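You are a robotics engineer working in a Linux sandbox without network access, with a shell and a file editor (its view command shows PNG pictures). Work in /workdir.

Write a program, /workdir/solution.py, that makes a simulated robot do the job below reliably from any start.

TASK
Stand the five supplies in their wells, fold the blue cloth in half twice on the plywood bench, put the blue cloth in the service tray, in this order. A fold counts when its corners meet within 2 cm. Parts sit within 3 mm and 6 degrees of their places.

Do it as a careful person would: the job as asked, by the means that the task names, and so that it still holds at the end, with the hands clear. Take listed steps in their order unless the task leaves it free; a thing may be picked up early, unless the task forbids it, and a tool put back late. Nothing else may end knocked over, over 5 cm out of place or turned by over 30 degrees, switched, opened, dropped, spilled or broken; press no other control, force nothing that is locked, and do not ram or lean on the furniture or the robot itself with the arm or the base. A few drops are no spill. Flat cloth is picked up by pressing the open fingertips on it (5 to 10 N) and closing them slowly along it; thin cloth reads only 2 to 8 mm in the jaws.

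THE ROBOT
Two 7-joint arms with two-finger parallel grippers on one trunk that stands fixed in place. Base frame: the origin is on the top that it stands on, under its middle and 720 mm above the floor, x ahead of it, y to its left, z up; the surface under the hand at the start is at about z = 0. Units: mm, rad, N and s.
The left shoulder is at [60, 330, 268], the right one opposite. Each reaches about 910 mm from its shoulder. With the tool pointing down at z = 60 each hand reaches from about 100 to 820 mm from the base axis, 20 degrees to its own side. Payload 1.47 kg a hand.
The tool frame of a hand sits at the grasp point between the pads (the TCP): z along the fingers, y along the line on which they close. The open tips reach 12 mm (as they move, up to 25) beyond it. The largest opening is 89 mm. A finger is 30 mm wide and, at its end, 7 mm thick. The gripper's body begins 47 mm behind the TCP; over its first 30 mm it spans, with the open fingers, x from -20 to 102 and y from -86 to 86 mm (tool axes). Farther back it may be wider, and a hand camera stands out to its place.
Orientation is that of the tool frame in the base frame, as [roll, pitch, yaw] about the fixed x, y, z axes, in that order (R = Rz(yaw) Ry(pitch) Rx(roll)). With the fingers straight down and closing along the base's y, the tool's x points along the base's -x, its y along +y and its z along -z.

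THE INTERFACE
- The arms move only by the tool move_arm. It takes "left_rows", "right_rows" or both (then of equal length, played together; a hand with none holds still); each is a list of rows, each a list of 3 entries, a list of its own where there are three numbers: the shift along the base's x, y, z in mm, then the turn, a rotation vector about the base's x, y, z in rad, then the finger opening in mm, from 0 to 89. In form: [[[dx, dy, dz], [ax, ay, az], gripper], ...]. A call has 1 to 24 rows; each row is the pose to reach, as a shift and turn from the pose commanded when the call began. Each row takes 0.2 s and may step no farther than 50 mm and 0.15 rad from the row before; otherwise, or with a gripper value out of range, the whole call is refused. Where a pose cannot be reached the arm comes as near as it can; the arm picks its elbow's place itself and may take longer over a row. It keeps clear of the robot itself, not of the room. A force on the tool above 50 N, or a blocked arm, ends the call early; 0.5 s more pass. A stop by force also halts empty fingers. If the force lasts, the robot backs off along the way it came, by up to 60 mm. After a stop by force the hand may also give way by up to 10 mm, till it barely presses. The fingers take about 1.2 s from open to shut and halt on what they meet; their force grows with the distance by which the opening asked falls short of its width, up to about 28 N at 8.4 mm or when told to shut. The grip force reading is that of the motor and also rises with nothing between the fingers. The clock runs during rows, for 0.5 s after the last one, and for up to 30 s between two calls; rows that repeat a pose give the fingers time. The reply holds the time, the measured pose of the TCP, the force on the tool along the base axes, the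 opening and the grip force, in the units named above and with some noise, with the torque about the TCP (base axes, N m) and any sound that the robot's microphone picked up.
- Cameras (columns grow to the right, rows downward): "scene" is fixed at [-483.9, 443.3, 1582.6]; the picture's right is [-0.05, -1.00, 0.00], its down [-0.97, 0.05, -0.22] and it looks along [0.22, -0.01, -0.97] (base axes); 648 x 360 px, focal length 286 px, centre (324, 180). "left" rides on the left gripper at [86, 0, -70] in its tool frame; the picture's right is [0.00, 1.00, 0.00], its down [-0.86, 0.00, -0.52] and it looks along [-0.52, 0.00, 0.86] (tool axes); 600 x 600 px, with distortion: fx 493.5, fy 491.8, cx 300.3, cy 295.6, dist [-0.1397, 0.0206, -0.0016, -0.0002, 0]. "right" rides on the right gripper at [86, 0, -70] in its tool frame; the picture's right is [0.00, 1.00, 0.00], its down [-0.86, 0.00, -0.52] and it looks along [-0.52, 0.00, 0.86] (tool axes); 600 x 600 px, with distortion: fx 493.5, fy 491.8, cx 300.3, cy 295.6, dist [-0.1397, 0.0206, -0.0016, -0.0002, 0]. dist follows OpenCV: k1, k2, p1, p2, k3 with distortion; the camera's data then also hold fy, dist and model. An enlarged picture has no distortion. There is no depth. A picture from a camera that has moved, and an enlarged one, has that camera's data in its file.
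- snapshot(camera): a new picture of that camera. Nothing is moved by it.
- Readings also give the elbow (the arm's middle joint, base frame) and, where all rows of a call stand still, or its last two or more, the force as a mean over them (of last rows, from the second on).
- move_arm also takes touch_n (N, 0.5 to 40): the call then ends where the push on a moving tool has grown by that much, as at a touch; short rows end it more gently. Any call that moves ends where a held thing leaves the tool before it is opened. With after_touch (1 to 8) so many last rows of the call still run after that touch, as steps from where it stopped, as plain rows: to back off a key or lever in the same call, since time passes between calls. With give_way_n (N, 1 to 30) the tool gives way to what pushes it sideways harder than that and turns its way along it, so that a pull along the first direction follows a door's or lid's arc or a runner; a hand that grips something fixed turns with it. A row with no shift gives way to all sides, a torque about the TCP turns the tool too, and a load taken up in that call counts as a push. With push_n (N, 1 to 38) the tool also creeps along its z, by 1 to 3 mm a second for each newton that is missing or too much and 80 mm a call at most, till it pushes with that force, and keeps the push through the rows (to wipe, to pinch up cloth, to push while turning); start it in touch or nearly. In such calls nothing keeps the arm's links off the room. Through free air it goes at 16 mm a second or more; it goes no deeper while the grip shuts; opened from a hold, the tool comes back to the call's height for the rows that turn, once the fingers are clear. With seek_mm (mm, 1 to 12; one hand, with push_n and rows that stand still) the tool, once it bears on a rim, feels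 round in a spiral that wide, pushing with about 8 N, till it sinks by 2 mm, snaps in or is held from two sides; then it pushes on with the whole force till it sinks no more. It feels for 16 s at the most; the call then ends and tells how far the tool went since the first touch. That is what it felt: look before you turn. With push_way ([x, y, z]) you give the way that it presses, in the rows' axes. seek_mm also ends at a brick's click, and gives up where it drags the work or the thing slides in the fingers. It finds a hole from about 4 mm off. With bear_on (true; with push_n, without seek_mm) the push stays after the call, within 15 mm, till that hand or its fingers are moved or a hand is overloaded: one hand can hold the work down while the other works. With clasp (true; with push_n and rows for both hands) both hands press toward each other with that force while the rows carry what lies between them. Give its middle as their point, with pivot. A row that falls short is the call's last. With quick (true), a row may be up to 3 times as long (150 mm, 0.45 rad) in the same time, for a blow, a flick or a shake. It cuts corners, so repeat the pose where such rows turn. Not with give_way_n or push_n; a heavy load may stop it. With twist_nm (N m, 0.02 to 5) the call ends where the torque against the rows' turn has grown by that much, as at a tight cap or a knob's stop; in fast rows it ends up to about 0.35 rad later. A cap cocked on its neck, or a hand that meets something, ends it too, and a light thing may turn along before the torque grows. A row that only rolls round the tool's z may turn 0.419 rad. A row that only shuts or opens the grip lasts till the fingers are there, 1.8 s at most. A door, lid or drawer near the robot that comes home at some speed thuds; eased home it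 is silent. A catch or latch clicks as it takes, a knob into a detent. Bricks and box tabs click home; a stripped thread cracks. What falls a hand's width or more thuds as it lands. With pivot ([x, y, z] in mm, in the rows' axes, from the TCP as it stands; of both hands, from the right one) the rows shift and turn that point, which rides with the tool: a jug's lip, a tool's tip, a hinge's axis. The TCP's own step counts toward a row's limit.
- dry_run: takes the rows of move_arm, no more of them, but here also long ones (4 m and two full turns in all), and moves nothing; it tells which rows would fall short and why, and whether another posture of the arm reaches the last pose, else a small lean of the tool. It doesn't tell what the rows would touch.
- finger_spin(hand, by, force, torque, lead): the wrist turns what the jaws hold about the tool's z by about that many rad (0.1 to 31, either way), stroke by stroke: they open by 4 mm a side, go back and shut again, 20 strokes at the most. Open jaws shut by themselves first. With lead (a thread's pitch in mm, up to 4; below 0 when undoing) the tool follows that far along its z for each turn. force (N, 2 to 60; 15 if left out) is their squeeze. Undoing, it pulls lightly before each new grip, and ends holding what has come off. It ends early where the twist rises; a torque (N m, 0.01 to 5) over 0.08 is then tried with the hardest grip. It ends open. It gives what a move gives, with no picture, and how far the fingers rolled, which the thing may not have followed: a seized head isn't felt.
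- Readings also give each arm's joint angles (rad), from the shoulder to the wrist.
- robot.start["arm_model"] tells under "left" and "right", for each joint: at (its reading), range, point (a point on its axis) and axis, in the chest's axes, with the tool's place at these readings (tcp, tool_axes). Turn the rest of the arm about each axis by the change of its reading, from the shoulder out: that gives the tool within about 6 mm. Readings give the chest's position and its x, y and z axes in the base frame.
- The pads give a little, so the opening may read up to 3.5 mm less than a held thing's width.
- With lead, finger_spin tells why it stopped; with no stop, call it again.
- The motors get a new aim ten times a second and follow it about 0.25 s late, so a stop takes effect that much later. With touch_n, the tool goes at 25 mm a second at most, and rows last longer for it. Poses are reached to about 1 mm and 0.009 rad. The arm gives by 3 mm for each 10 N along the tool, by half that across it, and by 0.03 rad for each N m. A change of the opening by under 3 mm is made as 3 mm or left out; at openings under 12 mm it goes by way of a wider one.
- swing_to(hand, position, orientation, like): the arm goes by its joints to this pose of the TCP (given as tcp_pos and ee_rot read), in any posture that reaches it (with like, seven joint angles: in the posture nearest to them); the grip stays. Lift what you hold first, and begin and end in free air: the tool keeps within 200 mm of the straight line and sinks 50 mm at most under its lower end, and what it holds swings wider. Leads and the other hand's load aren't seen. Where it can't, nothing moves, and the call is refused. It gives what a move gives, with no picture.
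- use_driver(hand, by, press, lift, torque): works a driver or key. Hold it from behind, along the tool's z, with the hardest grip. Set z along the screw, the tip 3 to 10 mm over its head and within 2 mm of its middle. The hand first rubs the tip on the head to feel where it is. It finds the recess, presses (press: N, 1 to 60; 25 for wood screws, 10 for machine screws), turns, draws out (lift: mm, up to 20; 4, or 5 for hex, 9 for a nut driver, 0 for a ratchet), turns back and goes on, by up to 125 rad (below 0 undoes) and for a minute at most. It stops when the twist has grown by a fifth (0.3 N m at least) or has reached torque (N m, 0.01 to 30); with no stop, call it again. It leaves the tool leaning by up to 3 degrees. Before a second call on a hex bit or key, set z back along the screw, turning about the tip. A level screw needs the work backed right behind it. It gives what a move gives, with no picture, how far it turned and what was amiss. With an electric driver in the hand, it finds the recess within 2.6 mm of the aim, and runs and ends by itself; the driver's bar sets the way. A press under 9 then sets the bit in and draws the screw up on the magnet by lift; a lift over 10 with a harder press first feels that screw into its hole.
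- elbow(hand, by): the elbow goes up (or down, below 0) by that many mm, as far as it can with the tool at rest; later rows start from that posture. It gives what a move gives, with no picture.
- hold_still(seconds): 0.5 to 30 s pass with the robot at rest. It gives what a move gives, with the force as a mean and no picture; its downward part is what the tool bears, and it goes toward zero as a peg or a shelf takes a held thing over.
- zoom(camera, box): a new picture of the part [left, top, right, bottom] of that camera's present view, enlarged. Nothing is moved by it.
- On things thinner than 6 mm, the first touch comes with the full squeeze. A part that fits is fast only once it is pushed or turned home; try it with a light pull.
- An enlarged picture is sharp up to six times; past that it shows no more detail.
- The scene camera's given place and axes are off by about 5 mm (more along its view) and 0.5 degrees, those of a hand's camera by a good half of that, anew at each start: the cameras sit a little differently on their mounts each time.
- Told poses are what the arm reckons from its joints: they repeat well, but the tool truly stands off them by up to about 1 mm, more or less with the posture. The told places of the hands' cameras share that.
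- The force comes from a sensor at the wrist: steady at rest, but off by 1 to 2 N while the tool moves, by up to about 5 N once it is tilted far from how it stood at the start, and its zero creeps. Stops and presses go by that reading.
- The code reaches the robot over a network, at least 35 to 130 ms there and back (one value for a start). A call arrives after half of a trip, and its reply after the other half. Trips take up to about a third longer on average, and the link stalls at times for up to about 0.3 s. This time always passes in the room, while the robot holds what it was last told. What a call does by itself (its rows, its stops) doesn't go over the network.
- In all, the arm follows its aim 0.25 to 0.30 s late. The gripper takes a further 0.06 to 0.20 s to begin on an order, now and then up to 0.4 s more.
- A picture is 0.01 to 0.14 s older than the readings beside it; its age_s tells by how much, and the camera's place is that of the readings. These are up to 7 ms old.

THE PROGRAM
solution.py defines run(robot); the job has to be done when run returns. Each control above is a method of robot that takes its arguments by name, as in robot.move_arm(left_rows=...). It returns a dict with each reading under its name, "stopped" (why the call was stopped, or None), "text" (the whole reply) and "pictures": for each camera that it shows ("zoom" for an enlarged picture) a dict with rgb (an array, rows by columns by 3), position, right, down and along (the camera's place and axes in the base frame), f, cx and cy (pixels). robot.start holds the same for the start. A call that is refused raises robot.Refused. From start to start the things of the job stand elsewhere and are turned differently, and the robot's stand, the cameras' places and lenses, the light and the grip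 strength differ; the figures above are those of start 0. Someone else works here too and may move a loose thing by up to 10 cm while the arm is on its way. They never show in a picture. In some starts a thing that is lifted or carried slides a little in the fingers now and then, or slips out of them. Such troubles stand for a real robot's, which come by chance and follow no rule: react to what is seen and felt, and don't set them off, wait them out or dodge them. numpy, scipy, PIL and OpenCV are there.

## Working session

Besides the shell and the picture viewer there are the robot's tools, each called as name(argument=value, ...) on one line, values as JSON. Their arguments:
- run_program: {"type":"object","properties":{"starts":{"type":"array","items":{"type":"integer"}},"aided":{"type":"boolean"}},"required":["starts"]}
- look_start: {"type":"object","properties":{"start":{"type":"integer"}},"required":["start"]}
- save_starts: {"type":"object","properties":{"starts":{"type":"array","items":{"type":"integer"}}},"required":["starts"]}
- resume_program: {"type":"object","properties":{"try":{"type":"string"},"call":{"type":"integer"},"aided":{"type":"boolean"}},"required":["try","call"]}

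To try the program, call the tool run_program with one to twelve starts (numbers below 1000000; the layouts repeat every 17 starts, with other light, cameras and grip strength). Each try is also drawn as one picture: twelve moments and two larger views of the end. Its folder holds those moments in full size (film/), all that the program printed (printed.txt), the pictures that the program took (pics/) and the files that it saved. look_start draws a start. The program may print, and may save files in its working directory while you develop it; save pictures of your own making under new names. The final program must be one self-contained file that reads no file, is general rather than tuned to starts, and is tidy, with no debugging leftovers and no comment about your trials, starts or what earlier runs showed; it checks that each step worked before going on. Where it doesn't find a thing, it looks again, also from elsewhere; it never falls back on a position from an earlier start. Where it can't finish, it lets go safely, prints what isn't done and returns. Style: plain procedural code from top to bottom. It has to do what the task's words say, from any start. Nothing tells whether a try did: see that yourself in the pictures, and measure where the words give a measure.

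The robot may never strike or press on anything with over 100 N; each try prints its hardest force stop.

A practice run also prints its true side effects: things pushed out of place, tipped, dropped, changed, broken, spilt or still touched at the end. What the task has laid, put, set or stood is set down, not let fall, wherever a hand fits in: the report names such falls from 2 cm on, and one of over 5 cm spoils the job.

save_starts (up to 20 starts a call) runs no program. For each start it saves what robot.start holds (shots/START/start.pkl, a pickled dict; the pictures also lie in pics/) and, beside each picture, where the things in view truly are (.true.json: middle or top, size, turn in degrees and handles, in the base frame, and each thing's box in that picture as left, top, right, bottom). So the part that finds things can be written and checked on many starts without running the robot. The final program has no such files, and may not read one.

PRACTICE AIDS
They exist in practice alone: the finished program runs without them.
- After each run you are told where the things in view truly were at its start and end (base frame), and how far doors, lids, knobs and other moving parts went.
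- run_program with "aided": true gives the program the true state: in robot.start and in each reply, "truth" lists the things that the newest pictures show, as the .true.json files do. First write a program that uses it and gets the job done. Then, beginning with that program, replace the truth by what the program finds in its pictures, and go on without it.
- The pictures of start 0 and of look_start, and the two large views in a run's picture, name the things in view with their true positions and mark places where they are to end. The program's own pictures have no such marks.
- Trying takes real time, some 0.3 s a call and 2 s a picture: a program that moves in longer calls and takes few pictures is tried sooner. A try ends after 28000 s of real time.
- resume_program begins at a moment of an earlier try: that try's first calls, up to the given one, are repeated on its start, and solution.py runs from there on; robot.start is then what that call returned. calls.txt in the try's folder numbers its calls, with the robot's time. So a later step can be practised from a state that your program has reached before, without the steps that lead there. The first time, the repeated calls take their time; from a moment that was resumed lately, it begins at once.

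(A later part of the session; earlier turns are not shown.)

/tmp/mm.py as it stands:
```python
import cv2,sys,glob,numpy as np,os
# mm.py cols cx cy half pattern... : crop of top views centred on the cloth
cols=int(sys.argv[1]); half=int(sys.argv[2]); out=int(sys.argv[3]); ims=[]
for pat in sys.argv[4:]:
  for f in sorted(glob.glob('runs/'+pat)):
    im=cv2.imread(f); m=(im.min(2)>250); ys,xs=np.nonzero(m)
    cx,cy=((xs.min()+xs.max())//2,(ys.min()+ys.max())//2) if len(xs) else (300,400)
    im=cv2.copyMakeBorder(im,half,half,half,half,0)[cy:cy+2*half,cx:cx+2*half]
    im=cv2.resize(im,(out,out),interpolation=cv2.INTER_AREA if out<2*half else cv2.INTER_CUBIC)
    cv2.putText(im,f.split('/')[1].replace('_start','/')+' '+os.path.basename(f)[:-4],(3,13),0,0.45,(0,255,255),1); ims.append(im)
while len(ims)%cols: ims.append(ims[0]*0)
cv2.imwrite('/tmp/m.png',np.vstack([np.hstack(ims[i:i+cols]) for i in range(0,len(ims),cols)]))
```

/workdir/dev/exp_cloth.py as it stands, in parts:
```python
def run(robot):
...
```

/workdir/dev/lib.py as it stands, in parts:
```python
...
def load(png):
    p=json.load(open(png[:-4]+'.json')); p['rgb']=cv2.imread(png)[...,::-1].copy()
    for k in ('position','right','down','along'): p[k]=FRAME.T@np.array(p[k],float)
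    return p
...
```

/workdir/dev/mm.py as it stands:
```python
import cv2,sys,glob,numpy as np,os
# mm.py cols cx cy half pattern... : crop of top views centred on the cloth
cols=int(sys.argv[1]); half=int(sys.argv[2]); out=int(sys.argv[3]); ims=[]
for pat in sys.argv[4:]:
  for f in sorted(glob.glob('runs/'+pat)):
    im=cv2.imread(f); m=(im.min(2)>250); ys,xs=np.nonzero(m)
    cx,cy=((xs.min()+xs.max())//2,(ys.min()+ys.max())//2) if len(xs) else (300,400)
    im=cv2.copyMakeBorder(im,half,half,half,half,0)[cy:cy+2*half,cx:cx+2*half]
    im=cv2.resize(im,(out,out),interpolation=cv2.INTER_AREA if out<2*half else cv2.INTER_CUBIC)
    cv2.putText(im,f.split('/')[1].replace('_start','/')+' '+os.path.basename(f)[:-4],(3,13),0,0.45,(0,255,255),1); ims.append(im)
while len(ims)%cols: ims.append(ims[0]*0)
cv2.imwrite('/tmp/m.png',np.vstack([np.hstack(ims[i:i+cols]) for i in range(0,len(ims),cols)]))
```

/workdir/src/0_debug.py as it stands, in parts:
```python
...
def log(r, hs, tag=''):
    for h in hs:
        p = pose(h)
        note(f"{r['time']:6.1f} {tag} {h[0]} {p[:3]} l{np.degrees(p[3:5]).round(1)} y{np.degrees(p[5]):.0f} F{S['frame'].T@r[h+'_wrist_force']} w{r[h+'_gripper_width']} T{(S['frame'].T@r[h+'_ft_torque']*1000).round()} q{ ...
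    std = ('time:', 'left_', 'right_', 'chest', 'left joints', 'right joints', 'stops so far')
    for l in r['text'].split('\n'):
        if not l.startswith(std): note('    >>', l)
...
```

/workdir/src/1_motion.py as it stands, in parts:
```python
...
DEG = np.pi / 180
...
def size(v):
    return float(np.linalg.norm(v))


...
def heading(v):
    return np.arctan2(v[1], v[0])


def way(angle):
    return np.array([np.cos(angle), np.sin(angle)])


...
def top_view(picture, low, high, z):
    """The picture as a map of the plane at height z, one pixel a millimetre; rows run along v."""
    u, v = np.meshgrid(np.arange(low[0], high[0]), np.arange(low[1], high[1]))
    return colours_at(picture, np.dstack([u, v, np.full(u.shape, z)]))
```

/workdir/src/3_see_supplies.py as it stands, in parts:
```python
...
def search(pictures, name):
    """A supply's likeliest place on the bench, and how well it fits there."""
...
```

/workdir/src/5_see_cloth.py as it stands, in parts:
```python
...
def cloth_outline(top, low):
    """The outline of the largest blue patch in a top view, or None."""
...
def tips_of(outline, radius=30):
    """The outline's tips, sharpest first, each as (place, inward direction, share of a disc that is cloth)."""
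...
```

View /tmp/m1.png

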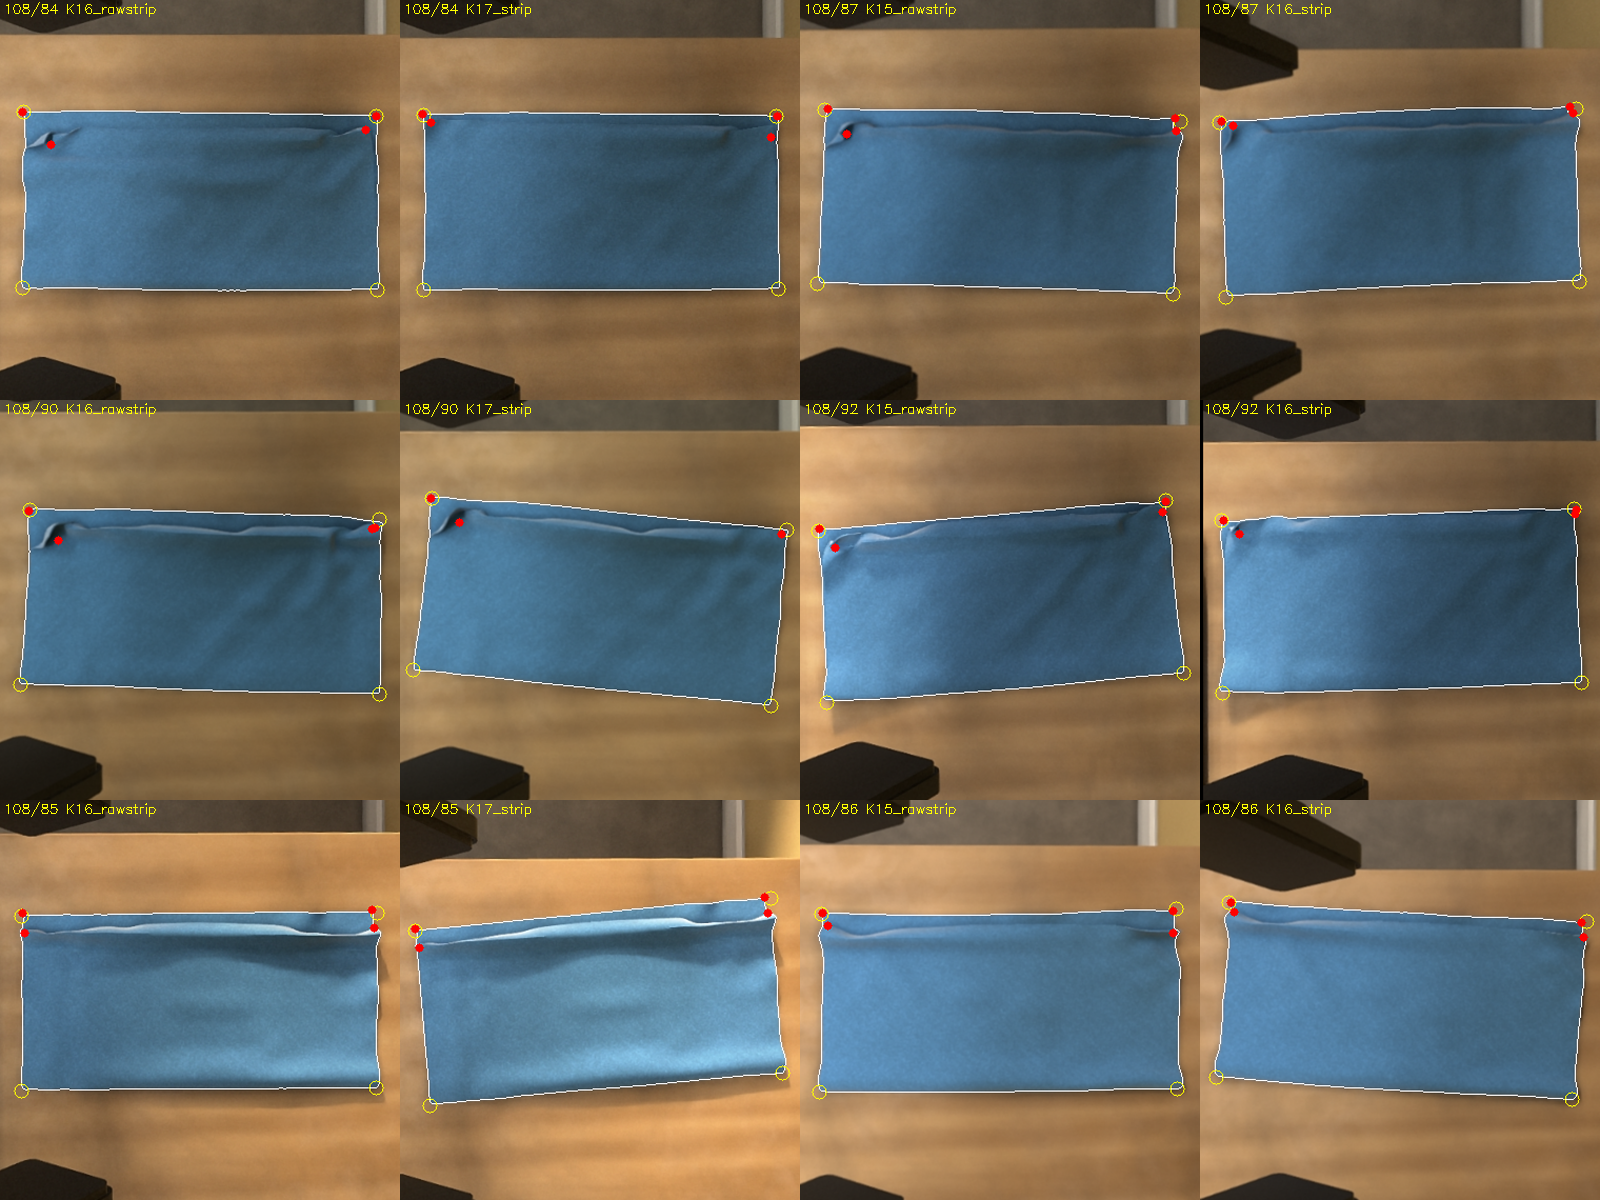

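View /tmp/m.png

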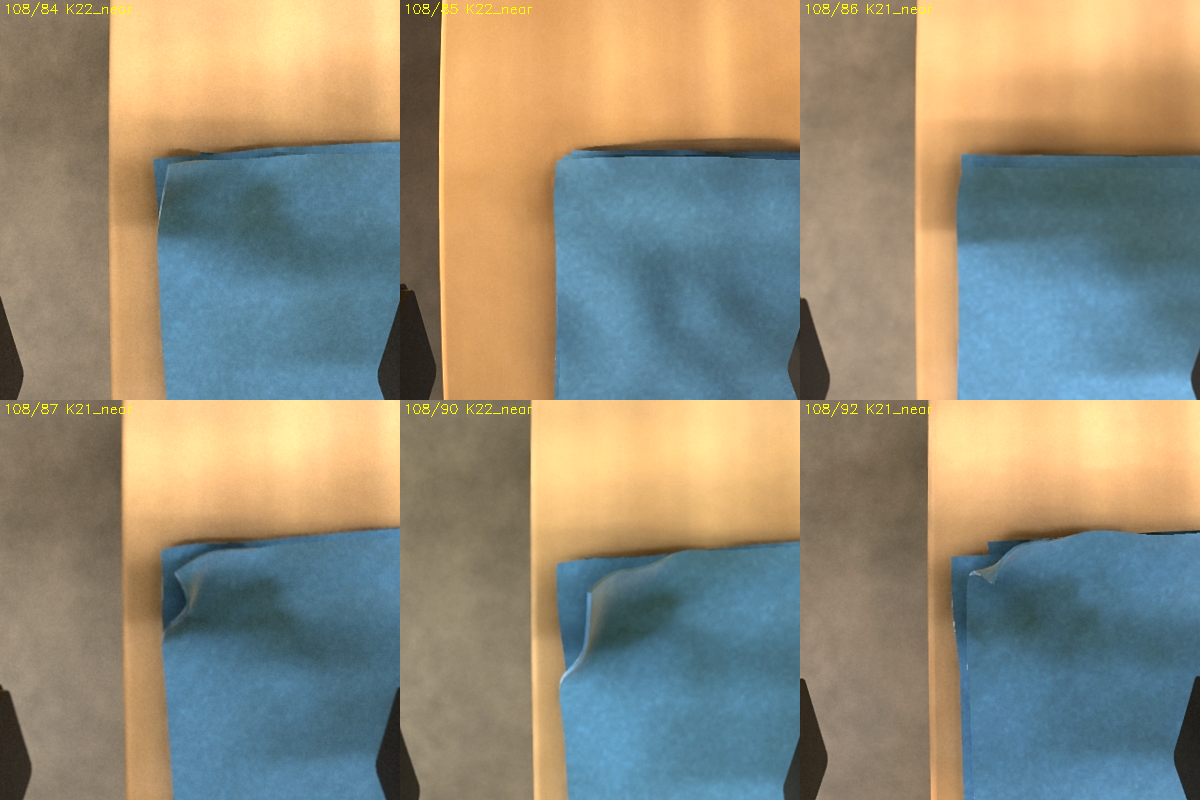

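```bash
cd /workdir; python3 - <<'E'
import glob,subprocess
pats=[]
for s in (84,87,90,92):
    w=sorted(glob.glob(f'runs/108_start{s}/K*wide.png')); b=sorted(glob.glob(f'runs/108_start{s}/K*bench.png')); t=sorted(glob.glob(f'runs/108_start{s}/K*trail.png'))
    pats+=[x[5:] for x in (t[-1],w[0],b[1],b[-1])]
subprocess.run(['python3','dev/mm.py','4','230','400']+pats)
E
cp /tmp/m.png /tmp/m1.png; python3 - <<'E'
import glob,subprocess
pats=[]
for s in (91,94,95,88):
    w=sorted(glob.glob(f'/workdir/runs/108_start{s}/K*wide.png'))
    pats+=[x[14:] for x in w[:4]]
subprocess.run(['python3','dev/mm.py','4','230','400']+pats,cwd='/workdir')
E
```

```text
(no output)
```

View /tmp/m1.png

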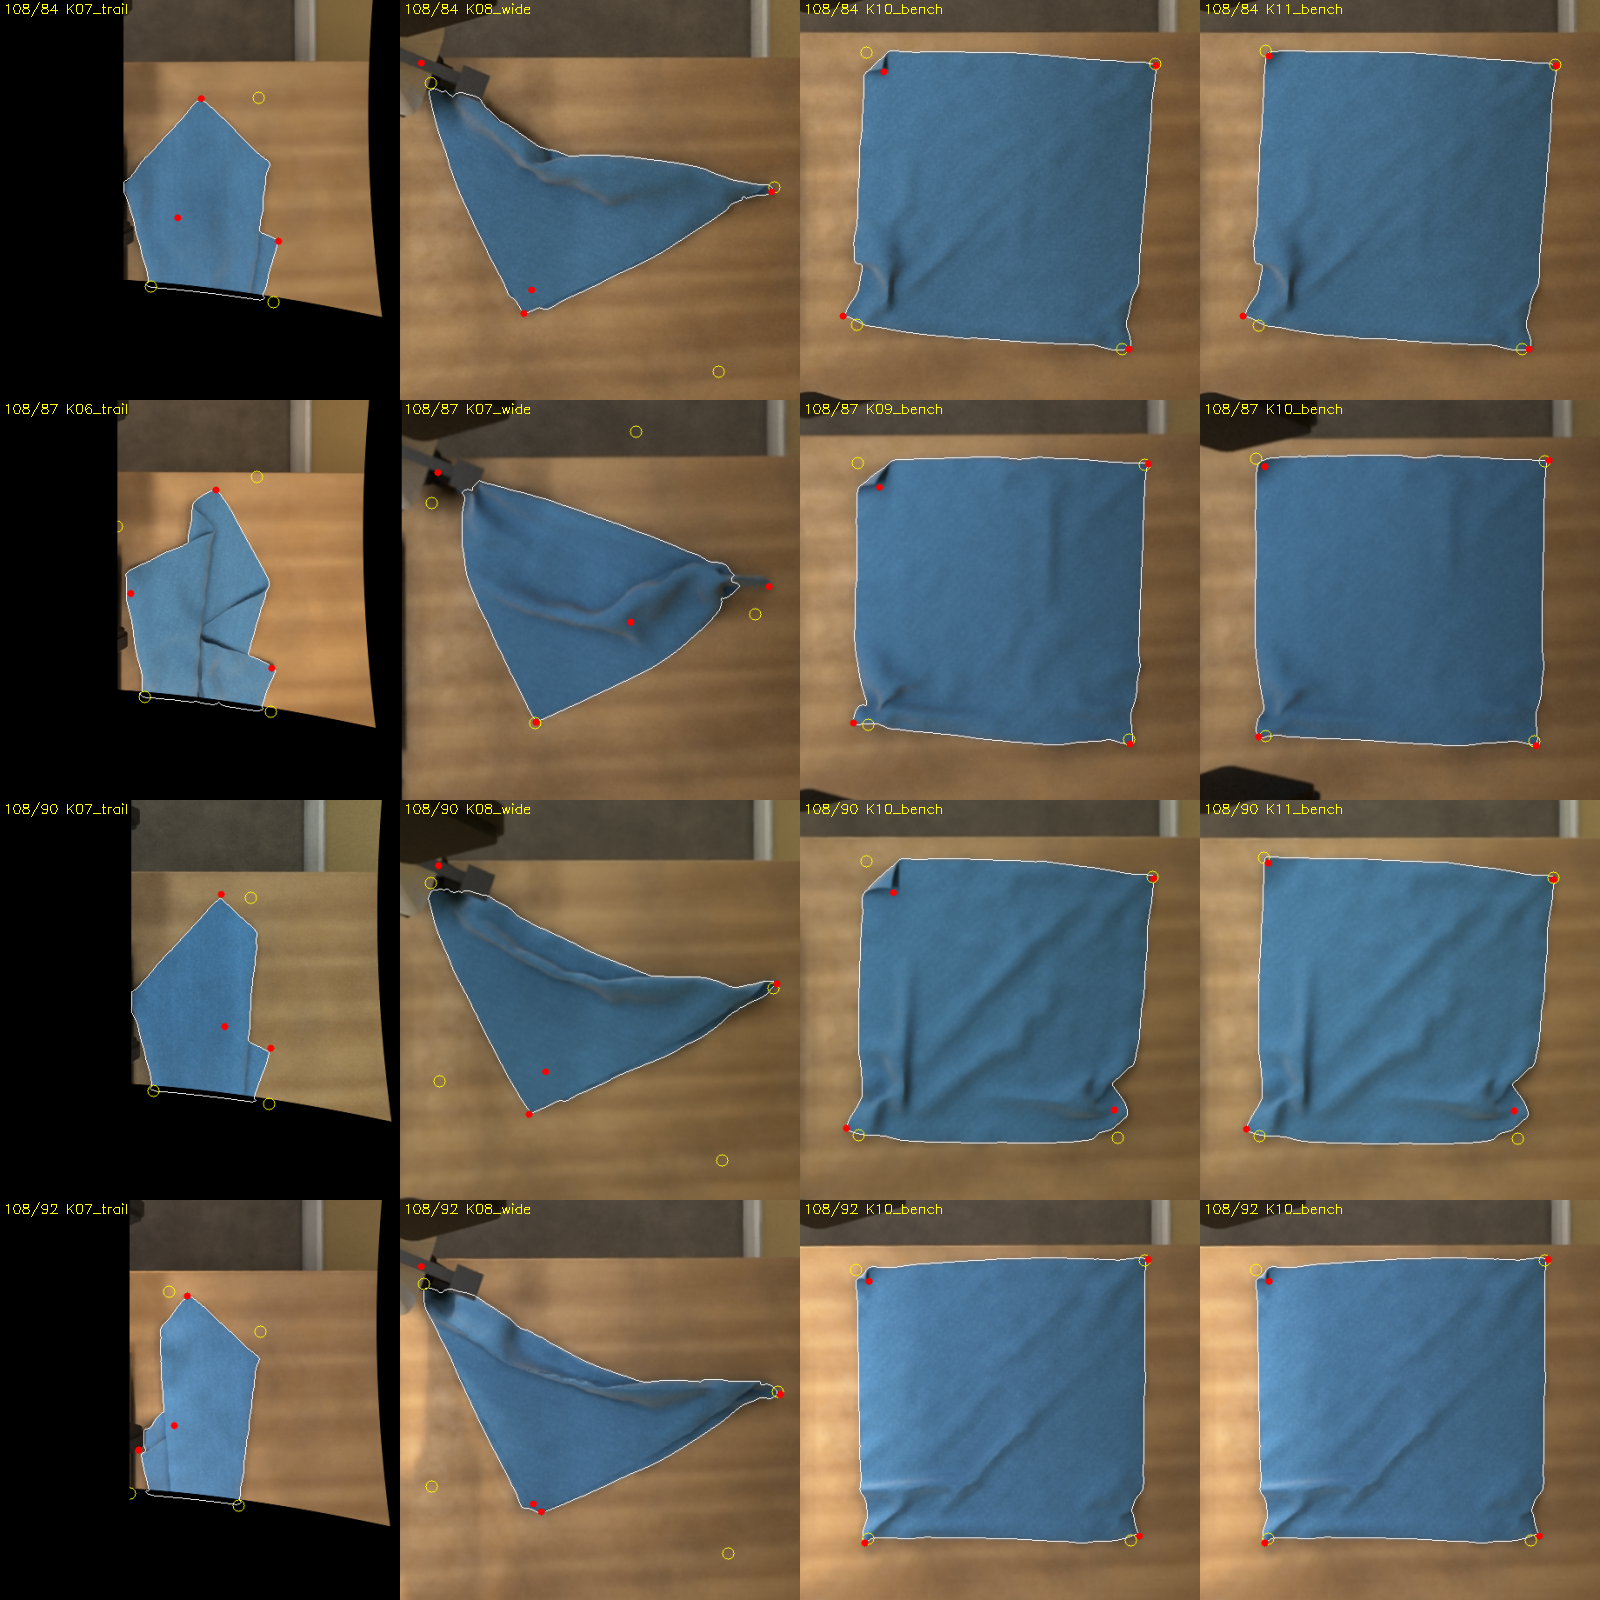

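View /tmp/m.png

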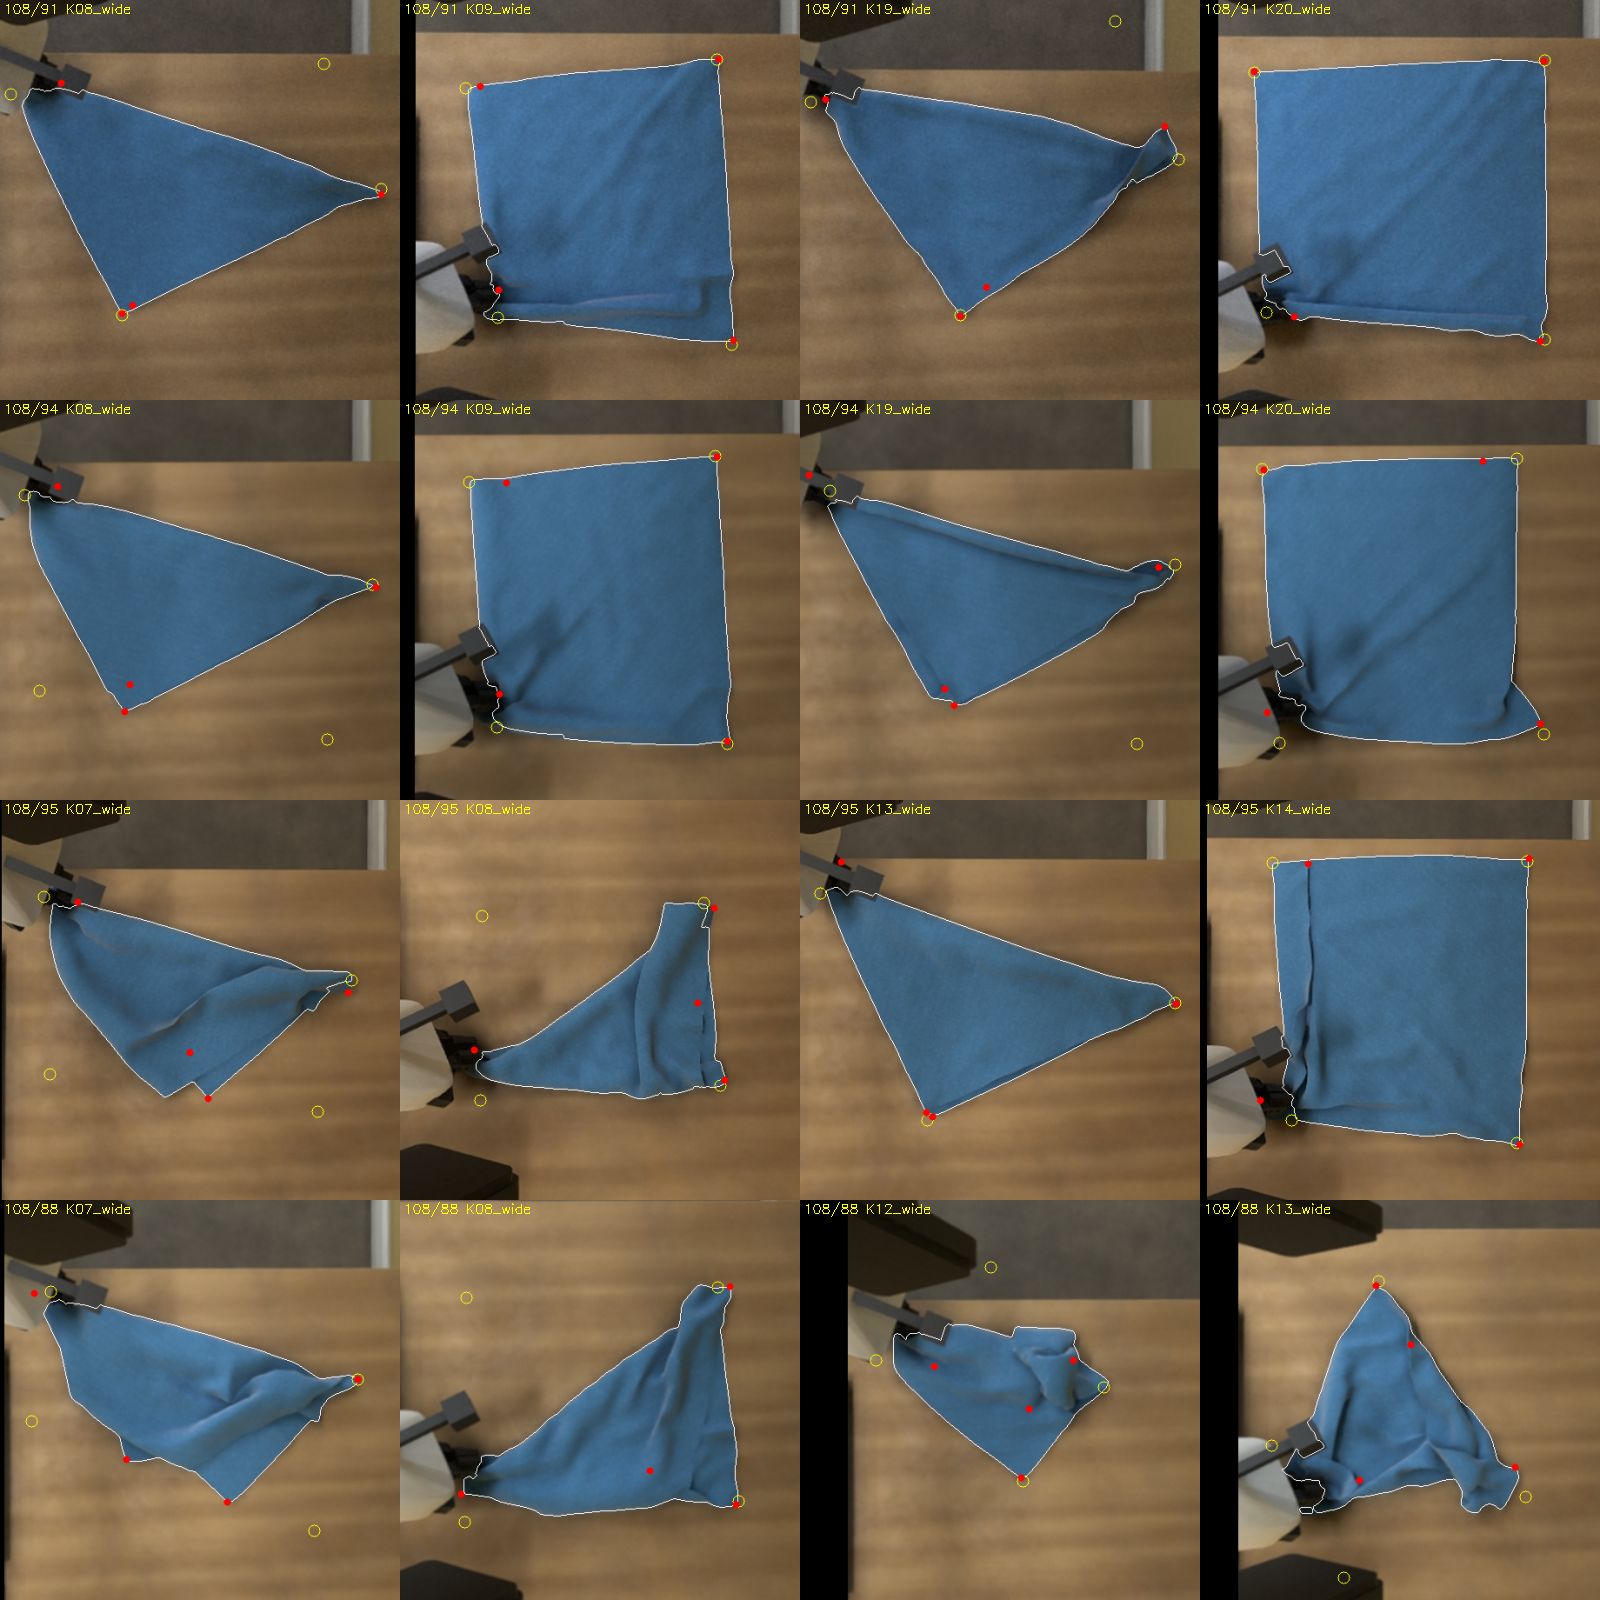

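```bash
cd /workdir; cat > dev/ridge.py <<'E'
import sys,re,glob,pickle,json,os
exec(open('/workdir/src/1_motion.py').read()); exec(open('/workdir/src/2_tray.py').read()); exec(open('/workdir/src/5_see_cloth.py').read())
for run in sorted(glob.glob('runs/'+sys.argv[1])):
    L=open(run+'/log.txt').read().split('\n'); ks=sorted(glob.glob(run+'/K*.pkl')); trails=[k for k in ks if 'trail' in k]; ti=-1; out=''
    for i,l in enumerate(L):
        if 'CLOTH trail' in l: ti+=1
        if 'note pinched left' in l and ti>=0:
            m=re.search(r' l \[(.*?)\] l\[(.*?)\] y(\d+)',L[i-1]) or re.search(r' l \[(.*?)\] l\[(.*?)\] y(\d+)',L[i-2])
            d=pickle.load(open(trails[ti],'rb')); low=np.round([d['tray'][0]+124,-400]); o=cloth_outline(top_view(d['picture'],low,(low[0]+640,500),2.),low)
            tip=min(tips_of(o),key=lambda t:t[0]@way(-80*DEG)+100*t[2])
            out+=f'\n  {run[5:]:12s} in {heading(tip[1])/DEG:4.0f} ridge {int(m[3])-180:4d} diff {int(m[3])-180-heading(tip[1])/DEG:4.0f} lean {size(np.array(m[2].split(),float)):2.0f} w {l.split()[-1]} '
        m=re.search(r'note span (\d+)',l)
        if m: out+=' s'+m[1]
        if m and 'last' in dir(): pass
        m=re.search(r'note spread\? (\d+) \S+ (\S+) .* (\d+) (\d+)$',l)
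        if m and 'CLOTH wide' in L[i-1]+L[i-2]: out+=f' <{m[1]} {m[2]} g{m[3]},{m[4]}>'
    print(out.strip('\n'))
E
python3 dev/ridge.py '10[78]_*'; python3 dev/ridge.py '094_*'
```

```text
  107_start67  in  -82 ridge  -82 diff    0 lean  0 w 2.4  s366 <420 0.42 g18,6> s263 <331 0.92 g23,2>
  107_start68  in -110 ridge -143 diff  -33 lean 34 w 2.9  s338 <386 0.47 g12,3> s276 <329 0.88 g3,1>
  107_start69  in  -83 ridge  -57 diff   26 lean 34 w 2.3  s397 <326 0.46 g6,205> s275 <292 0.82 g4,2>
  107_start70  in -111 ridge -144 diff  -33 lean 34 w 2.0  s327 <378 0.47 g13,5> s264 <334 0.89 g11,1>
  107_start71  in  -87 ridge  -42 diff   45 lean 39 w 2.1  s359 <425 0.44 g15,3>
  107_start71  in  -90 ridge -116 diff  -26 lean 32 w 2.3  s379 <415 0.4 g5,1> s295
  107_start72  in  -86 ridge  -74 diff   12 lean 22 w 3.1  s355 <336 0.43 g24,208> s259 <334 0.86 g1,2>
  107_start73  in  -89 ridge -100 diff  -11 lean 10 w 2.9  s365 <322 0.43 g7,136> s268 <334 0.87 g0,0>
  107_start74  in  -81 ridge  -70 diff   11 lean 16 w 3.6  s371 <323 0.44 g13,196> s271 <334 0.89 g0,0>
  107_start75  in  -77 ridge  -77 diff   -0 lean  0 w 2.8  s384 <419 0.5 g12,4> s250 <314 0.78 g12,4>
  107_start76  in -108 ridge -130 diff  -22 lean 26 w 3.1  s355 <406 0.39 g8,5> s252 <335 0.89 g1,3>
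  107_start77  in  -86 ridge  -42 diff   44 lean 32 w 2.8  s356 <328 0.45 g10,207>
  107_start77  in  -65 ridge  -43 diff   22 lean 30 w 8.5  s340 <309 0.42 g9,158> s250 <317 0.71 g47,12> s259
  107_start83  in  -83 ridge  -95 diff  -12 lean  6 w 3.1  s372 <352 0.41 g15,120> s261 <329 0.81 g16,1>
  108_start84  in  -84 ridge  -59 diff   25 lean 14 w 2.3  s350 <412 0.4 g7,3> s255 <333 0.89 g17,2>
  108_start85  in  -74 ridge  -51 diff   23 lean 30 w 2.1  s358 <332 0.46 g8,196> s249 <272 0.44 g181,7> s220
  108_start86  in  -57 ridge  -68 diff  -11 lean  1 w 2.9  s376 <327 0.46 g4,195> s186 <339 0.9 g3,1>
  108_start87  in -105 ridge -113 diff   -8 lean 34 w 2.8  s330 <249 0.46 g36,108> s263 <331 0.87 g22,0>
  108_start88  in  -76 ridge  -38 diff   38 lean 38 w 2.1  s314 <368 0.38 g11,2> s284 <290 0.39 g169,1>
  108_start88  in -122 ridge   47 diff  169 lean 32 w 2.9  s203 <189 0.23 g71,2> s210 <226 0.32 g26,8> s209
  108_start89  in  -98 ridge   52 diff  150 lean 25 w 3.2  s351 <344 0.39 g7,125> s369 <327 0.4 g5,190> s346
  108_start89  in  -77 ridge  -67 diff   10 lean 14 w 1.6 
  108_start89  in  -77 ridge  -67 diff   10 lean 16 w 2.1  s218 <233 0.37 g14,34> s255 <333 0.84 g3,3>
  108_start90  in  -87 ridge  -61 diff   26 lean 28 w 1.9  s354 <413 0.41 g9,1> s248 <332 0.86 g25,1>
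  108_start91  in  -94 ridge   62 diff  156 lean 42 w 2.8  s362 <362 0.47 g16,116> s257 <290 0.74 g3,1>
  108_start91  in  -97 ridge -159 diff  -62 lean 30 w 0.0 
  108_start91  in  -97 ridge -160 diff  -63 lean 30 w 2.1  s365 <362 0.48 g17,130> s266 <335 0.87 g1,5>
  108_start92  in  -83 ridge  -72 diff   11 lean 10 w 2.9  s366 <424 0.39 g5,1> s262 <332 0.9 g10,1>
  108_start93  in  -57 ridge  -57 diff   -0 lean  2 w 2.9  s338 <324 0.42 g19,230>
  108_start93  in -132 ridge   15 diff  147 lean 40 w 3.2  s156 <270 0.29 g65,121> s199 <291 0.29 g60,125> s220
  108_start94  in  -88 ridge   46 diff  134 lean 36 w 2.8  s361 <413 0.44 g3,1> s250 <285 0.78 g1,1>
  108_start94  in  -75 ridge  -65 diff   10 lean 14 w 3.2  s383 <405 0.42 g12,7> s254 <294 0.79 g4,2>
  108_start95  in -127 ridge   44 diff  171 lean 40 w 10.5  s309 <366 0.37 g13,0> s262 <255 0.29 g147,3>
  108_start95  in  -86 ridge  -42 diff   44 lean 18 w 2.8  s375 <315 0.44 g7,203> s262 <293 0.79 g2,0>
  094_start51  in  -95 ridge -136 diff  -41 lean 36 w 2.4  s373 <433 0.44 g6,2> s265 <339 0.78 g11,56> s258
  094_start51  in  -92 ridge  -48 diff   44 lean 28 w 2.8  s229 <234 0.4 g30,67> s257 <333 0.88 g2,3>
  094_start51  in -109 ridge -119 diff  -10 lean 36 w 7.6  s341
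  094_start52  in  -87 ridge  -43 diff   44 lean 24 w 2.9  s399 <323 0.45 g6,208> s235 <308 0.86 g1,0> s263
  094_start52  in  -85 ridge  -85 diff    0 lean  0 w 2.9  s388 <328 0.42 g8,213>
  094_start52  in  -75 ridge  -65 diff   10 lean 14 w 2.9  s384 <435 0.44 g14,2> s261
  094_start53  in -112 ridge -133 diff  -21 lean 34 w 2.8  s326 <316 0.46 g40,179> s250 <329 0.89 g4,1>
  094_start53  in  -46 ridge  -46 diff   -0 lean  2 w 2.8  s284 <350 0.32 g21,21> s307 <289 0.42 g22,2> s285
  094_start55  in  -93 ridge -120 diff  -27 lean 24 w 2.8  s341 <256 0.51 g15,118>
  094_start55  in -114 ridge -114 diff    0 lean 28 w 2.0  s267 <294 0.49 g1,104> s255 <334 0.88 g2,2>
  094_start55  in  -55 ridge  -55 diff   -0 lean 16 w 2.0  s266
  094_start57  in  -84 ridge  -58 diff   26 lean 24 w 1.9  s366 <319 0.46 g10,197> s269 <333 0.9 g1,1>
  094_start57  in  -88 ridge -133 diff  -45 lean 26 w 3.0  s309 <300 0.61 g20,96> s263 <314 0.85 g1,3> s261
  094_start58  in  -86 ridge  -59 diff   27 lean 10 w 1.9  s368 <424 0.4 g8,5> s269 <331 0.92 g17,0>
  094_start58  in  -61 ridge  -61 diff    0 lean  0 w 2.9  s322 <285 0.47 g2,128> s327 <254 0.41 g39,4> s278
  094_start58  in  -80 ridge  -80 diff    0 lean  0 w 2.9  s315
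  094_start59  in  -65 ridge  -65 diff    0 lean  4 w 3.5  s384 <340 0.44 g7,152> s251 <330 0.78 g0,2>
  094_start59  in  -84 ridge  -59 diff   25 lean 24 w 2.6  s350 <416 0.44 g11,4>
  094_start60  in  -77 ridge  -66 diff   11 lean 12 w 3.1  s362 <327 0.46 g8,188> s268 <320 0.75 g1,1> s253
  094_start60  in -143 ridge -143 diff    0 lean 38 w 2.7  s304 <322 0.59 g0,152> s314 <285 0.43 g17,73> s253
  094_start61  in -101 ridge -162 diff  -61 lean 44 w 3.6  s348 <312 0.46 g21,193> s271 <302 0.83 g2,2> s271
  094_start61  in  -70 ridge  -70 diff   -0 lean 24 w 2.9  s247 <281 0.37 g26,27> s297 <260 0.36 g18,7> s301
  094_start61  in -146 ridge -173 diff  -27 lean 42 w 3.2  s265
  094_start63  in -103 ridge -126 diff  -23 lean 36 w 2.7  s324 <377 0.47 g11,4> s254 <328 0.81 g11,2>
  094_start63  in -102 ridge -140 diff  -38 lean 40 w 2.4  s373 <404 0.44 g15,4> s249 <330 0.89 g0,2>
  094_start64  in  -83 ridge  -72 diff   11 lean 16 w 2.9  s359 <406 0.39 g5,2> s265 <331 0.89 g3,0>
  094_start64  in  -96 ridge  -96 diff   -0 lean  0 w 0.4 
  094_start64  in  -96 ridge  -96 diff   -0 lean  0 w 2.0  s318 <362 0.52 g10,127> s254 <330 0.8 g3,1>
  094_start66  in  -94 ridge -119 diff  -25 lean 20 w 2.8  s364 <418 0.42 g15,5> s232 <330 0.85 g2,1>
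  094_start66  in  -94 ridge -138 diff  -44 lean 32 w 3.2  s222 <247 0.25 g24,5> s186 <265 0.3 g3,167> s202
  094_start66  in  -72 ridge  -62 diff   10 lean 38 w 2.4  s328
```

```bash
cd /workdir; grep -n "" runs/108_start90/calls.txt | awk -F'[ :]+' '$0 ~ /30[0-9]\./ || $0 ~ /29[5-9]\./' | cut -c1-140 | head -12; grep -B3 -A3 "CLOTH rawsquare" runs/108_start90/log.txt | cut -c1-170; cat dev/exp_t1.py | head -40; grep "camera" runs/108_start90/log.txt
```

```text
131:131 296.3 s move_arm
132:132 298.8 s swing_to
133:133 300.8 s swing_to
134:134 302.1 s move_arm
135:135 302.2 s snapshot
136:136 304.0 s swing_to
137:137 305.4 s move_arm
138:138 308.8 s move_arm
 298.8 swing l [149.8 390.3 330.3] l[12.2  0.1] y180 F[ 0.5 -0.4 -0.3] w38.1 T[49. 64. 10.] q[-0.4, -0.7, 0.6, 2.3, 0.5, 1.3, -0.8]
 300.8 swing r [533.4 251.  230. ] l[31.1 -0.2] y180 F[ 0.  -0.1  1. ] w37.5 T[21. 64. 10.] q[0.2, 0.0, 0.2, 2.1, -0.7, 0.9, 1.6]
 302.1  r [533.8 251.1 229.5] l[31.3 -0. ] y180 F[-0.1  0.1  0.9] w85.6 T[-28.  42. -20.] q[0.2, 0.0, 0.2, 2.1, -0.7, 0.9, 1.6]
   CLOTH rawsquare 302 [[655, 317, 1], [641, 315, 31], [653, 327, 2], [651, 325, 1]] [33, 34, 3, 9, 9, 33] 0.25 31.0
   note sides rawsquare [169. 175. 171. 171.] [2, 1, 2, 5] 29376
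 304.0 swing r [609.7 284.2 104.1] l[-0.2 -0.2] y135 F[-0.2  0.1 -0.9] w88.3 T[  0. -42. -10.] q[0.2, 0.5, -0.1, 1.7, 0.0, 0.9, 1.7]
 305.4  r [609.4 282.3 105.3] l[0.3 0.4] y136 F[-0.   0.1 -0.4] w7.1 T[-14. -14. -10.] q[0.2, 0.5, -0.1, 1.7, 0.0, 0.9, 1.7]
def turn_strip(corners):
    along = unit(corners[0] - corners[1] + corners[3] - corners[2])
    middle, goal, turn = corners.mean(0), np.array([S['tray'][0] + 250, S['edge'] - 200]), -90 * DEG - heading(along)
    p = make_pose('right', (*middle, 14), heading(along) - 90 * DEG, (0, 0), 89)
    travel('right', shifted(p, up=90))
    press_down({'right': p}, 4)
    p = pose('right')
    press({'right': [p + np.array([*((goal - middle) * [s * s, s]), 0, 0, 0, turn * s, 0]) for s in np.linspace(0, 1, 25)[1:]]}, 4)
    move({'right': [shifted(pose('right'), up=60)]})
    return rectangle_at(goal + [0, 20], 400, SIDE / 2, SIDE, 'turned')


def fold_ridge(corners):
    a, b = (corners[1] + corners[2]) / 2, (corners[0] + corners[3]) / 2
    along, middle, width, push = unit(b - a), (a + b) / 2, P['width'], P['push']
    near = S['outline'][abs((S['outline'] - middle) @ across(along)) < width / 2 + 4]
    s = (near - middle) @ along
    a, b = middle + along * np.median(s[s < 0]), middle + along * np.median(s[s > 0])
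    note('   note ends', a, b)
    poses = {'left': scoop_pose('left', a + along * P['in_left'], along, P['lean_left'], width),
             'right': scoop_pose('right', b - along * P['in_right'], along, P['lean_right'], width)}
    for hand in reversed(poses):
        travel(hand, backed_off(shifted(poses[hand], up=60), 60))
    press_down(poses, push)
    keep('down', picture=take_picture('right'))
    press({hand: [shifted(pose(hand), grip=w) for w in closing(width)] for hand in HANDS}, push)
    note('   note pinched napkin', opening('left'), opening('right'))
    for hand in HANDS:
        note_hold(hand)
    S['edge grips'] = {hand: ((held_at(hand)[:2] - middle) @ along + s, poses[hand][3:5] @ along) for hand, s in zip(HANDS, (-1, 1))}
    carry_edge([(middle, 16, 0), (middle, 40, 0)], heading(along), 20)
    keep('lift', picture=take_picture('right')); true_corners('way')
    carry_edge([(middle, 200, 0)], heading(along), 30)
    take_picture('scene'); true_corners('way')
    hang = np.array([middle[0], S['edge'] + 35])
    carry_edge([(hang, 200, 0), (hang, 50, 0)], 0, 35)
    take_picture('scene'); true_corners('way')
    carry_edge([(hang - V * 120, 45, 0), (hang - V * 225, 30, 0), (hang - V * 235, 7, 0)], 0, 20)
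    open_out(HANDS, V)
    return hang - V * 155
   camera 20 [0.1, -4.9, 3.0] [0.18, -0.16, 0.03] [323.35, -0.26, 0.05] 0.22
```

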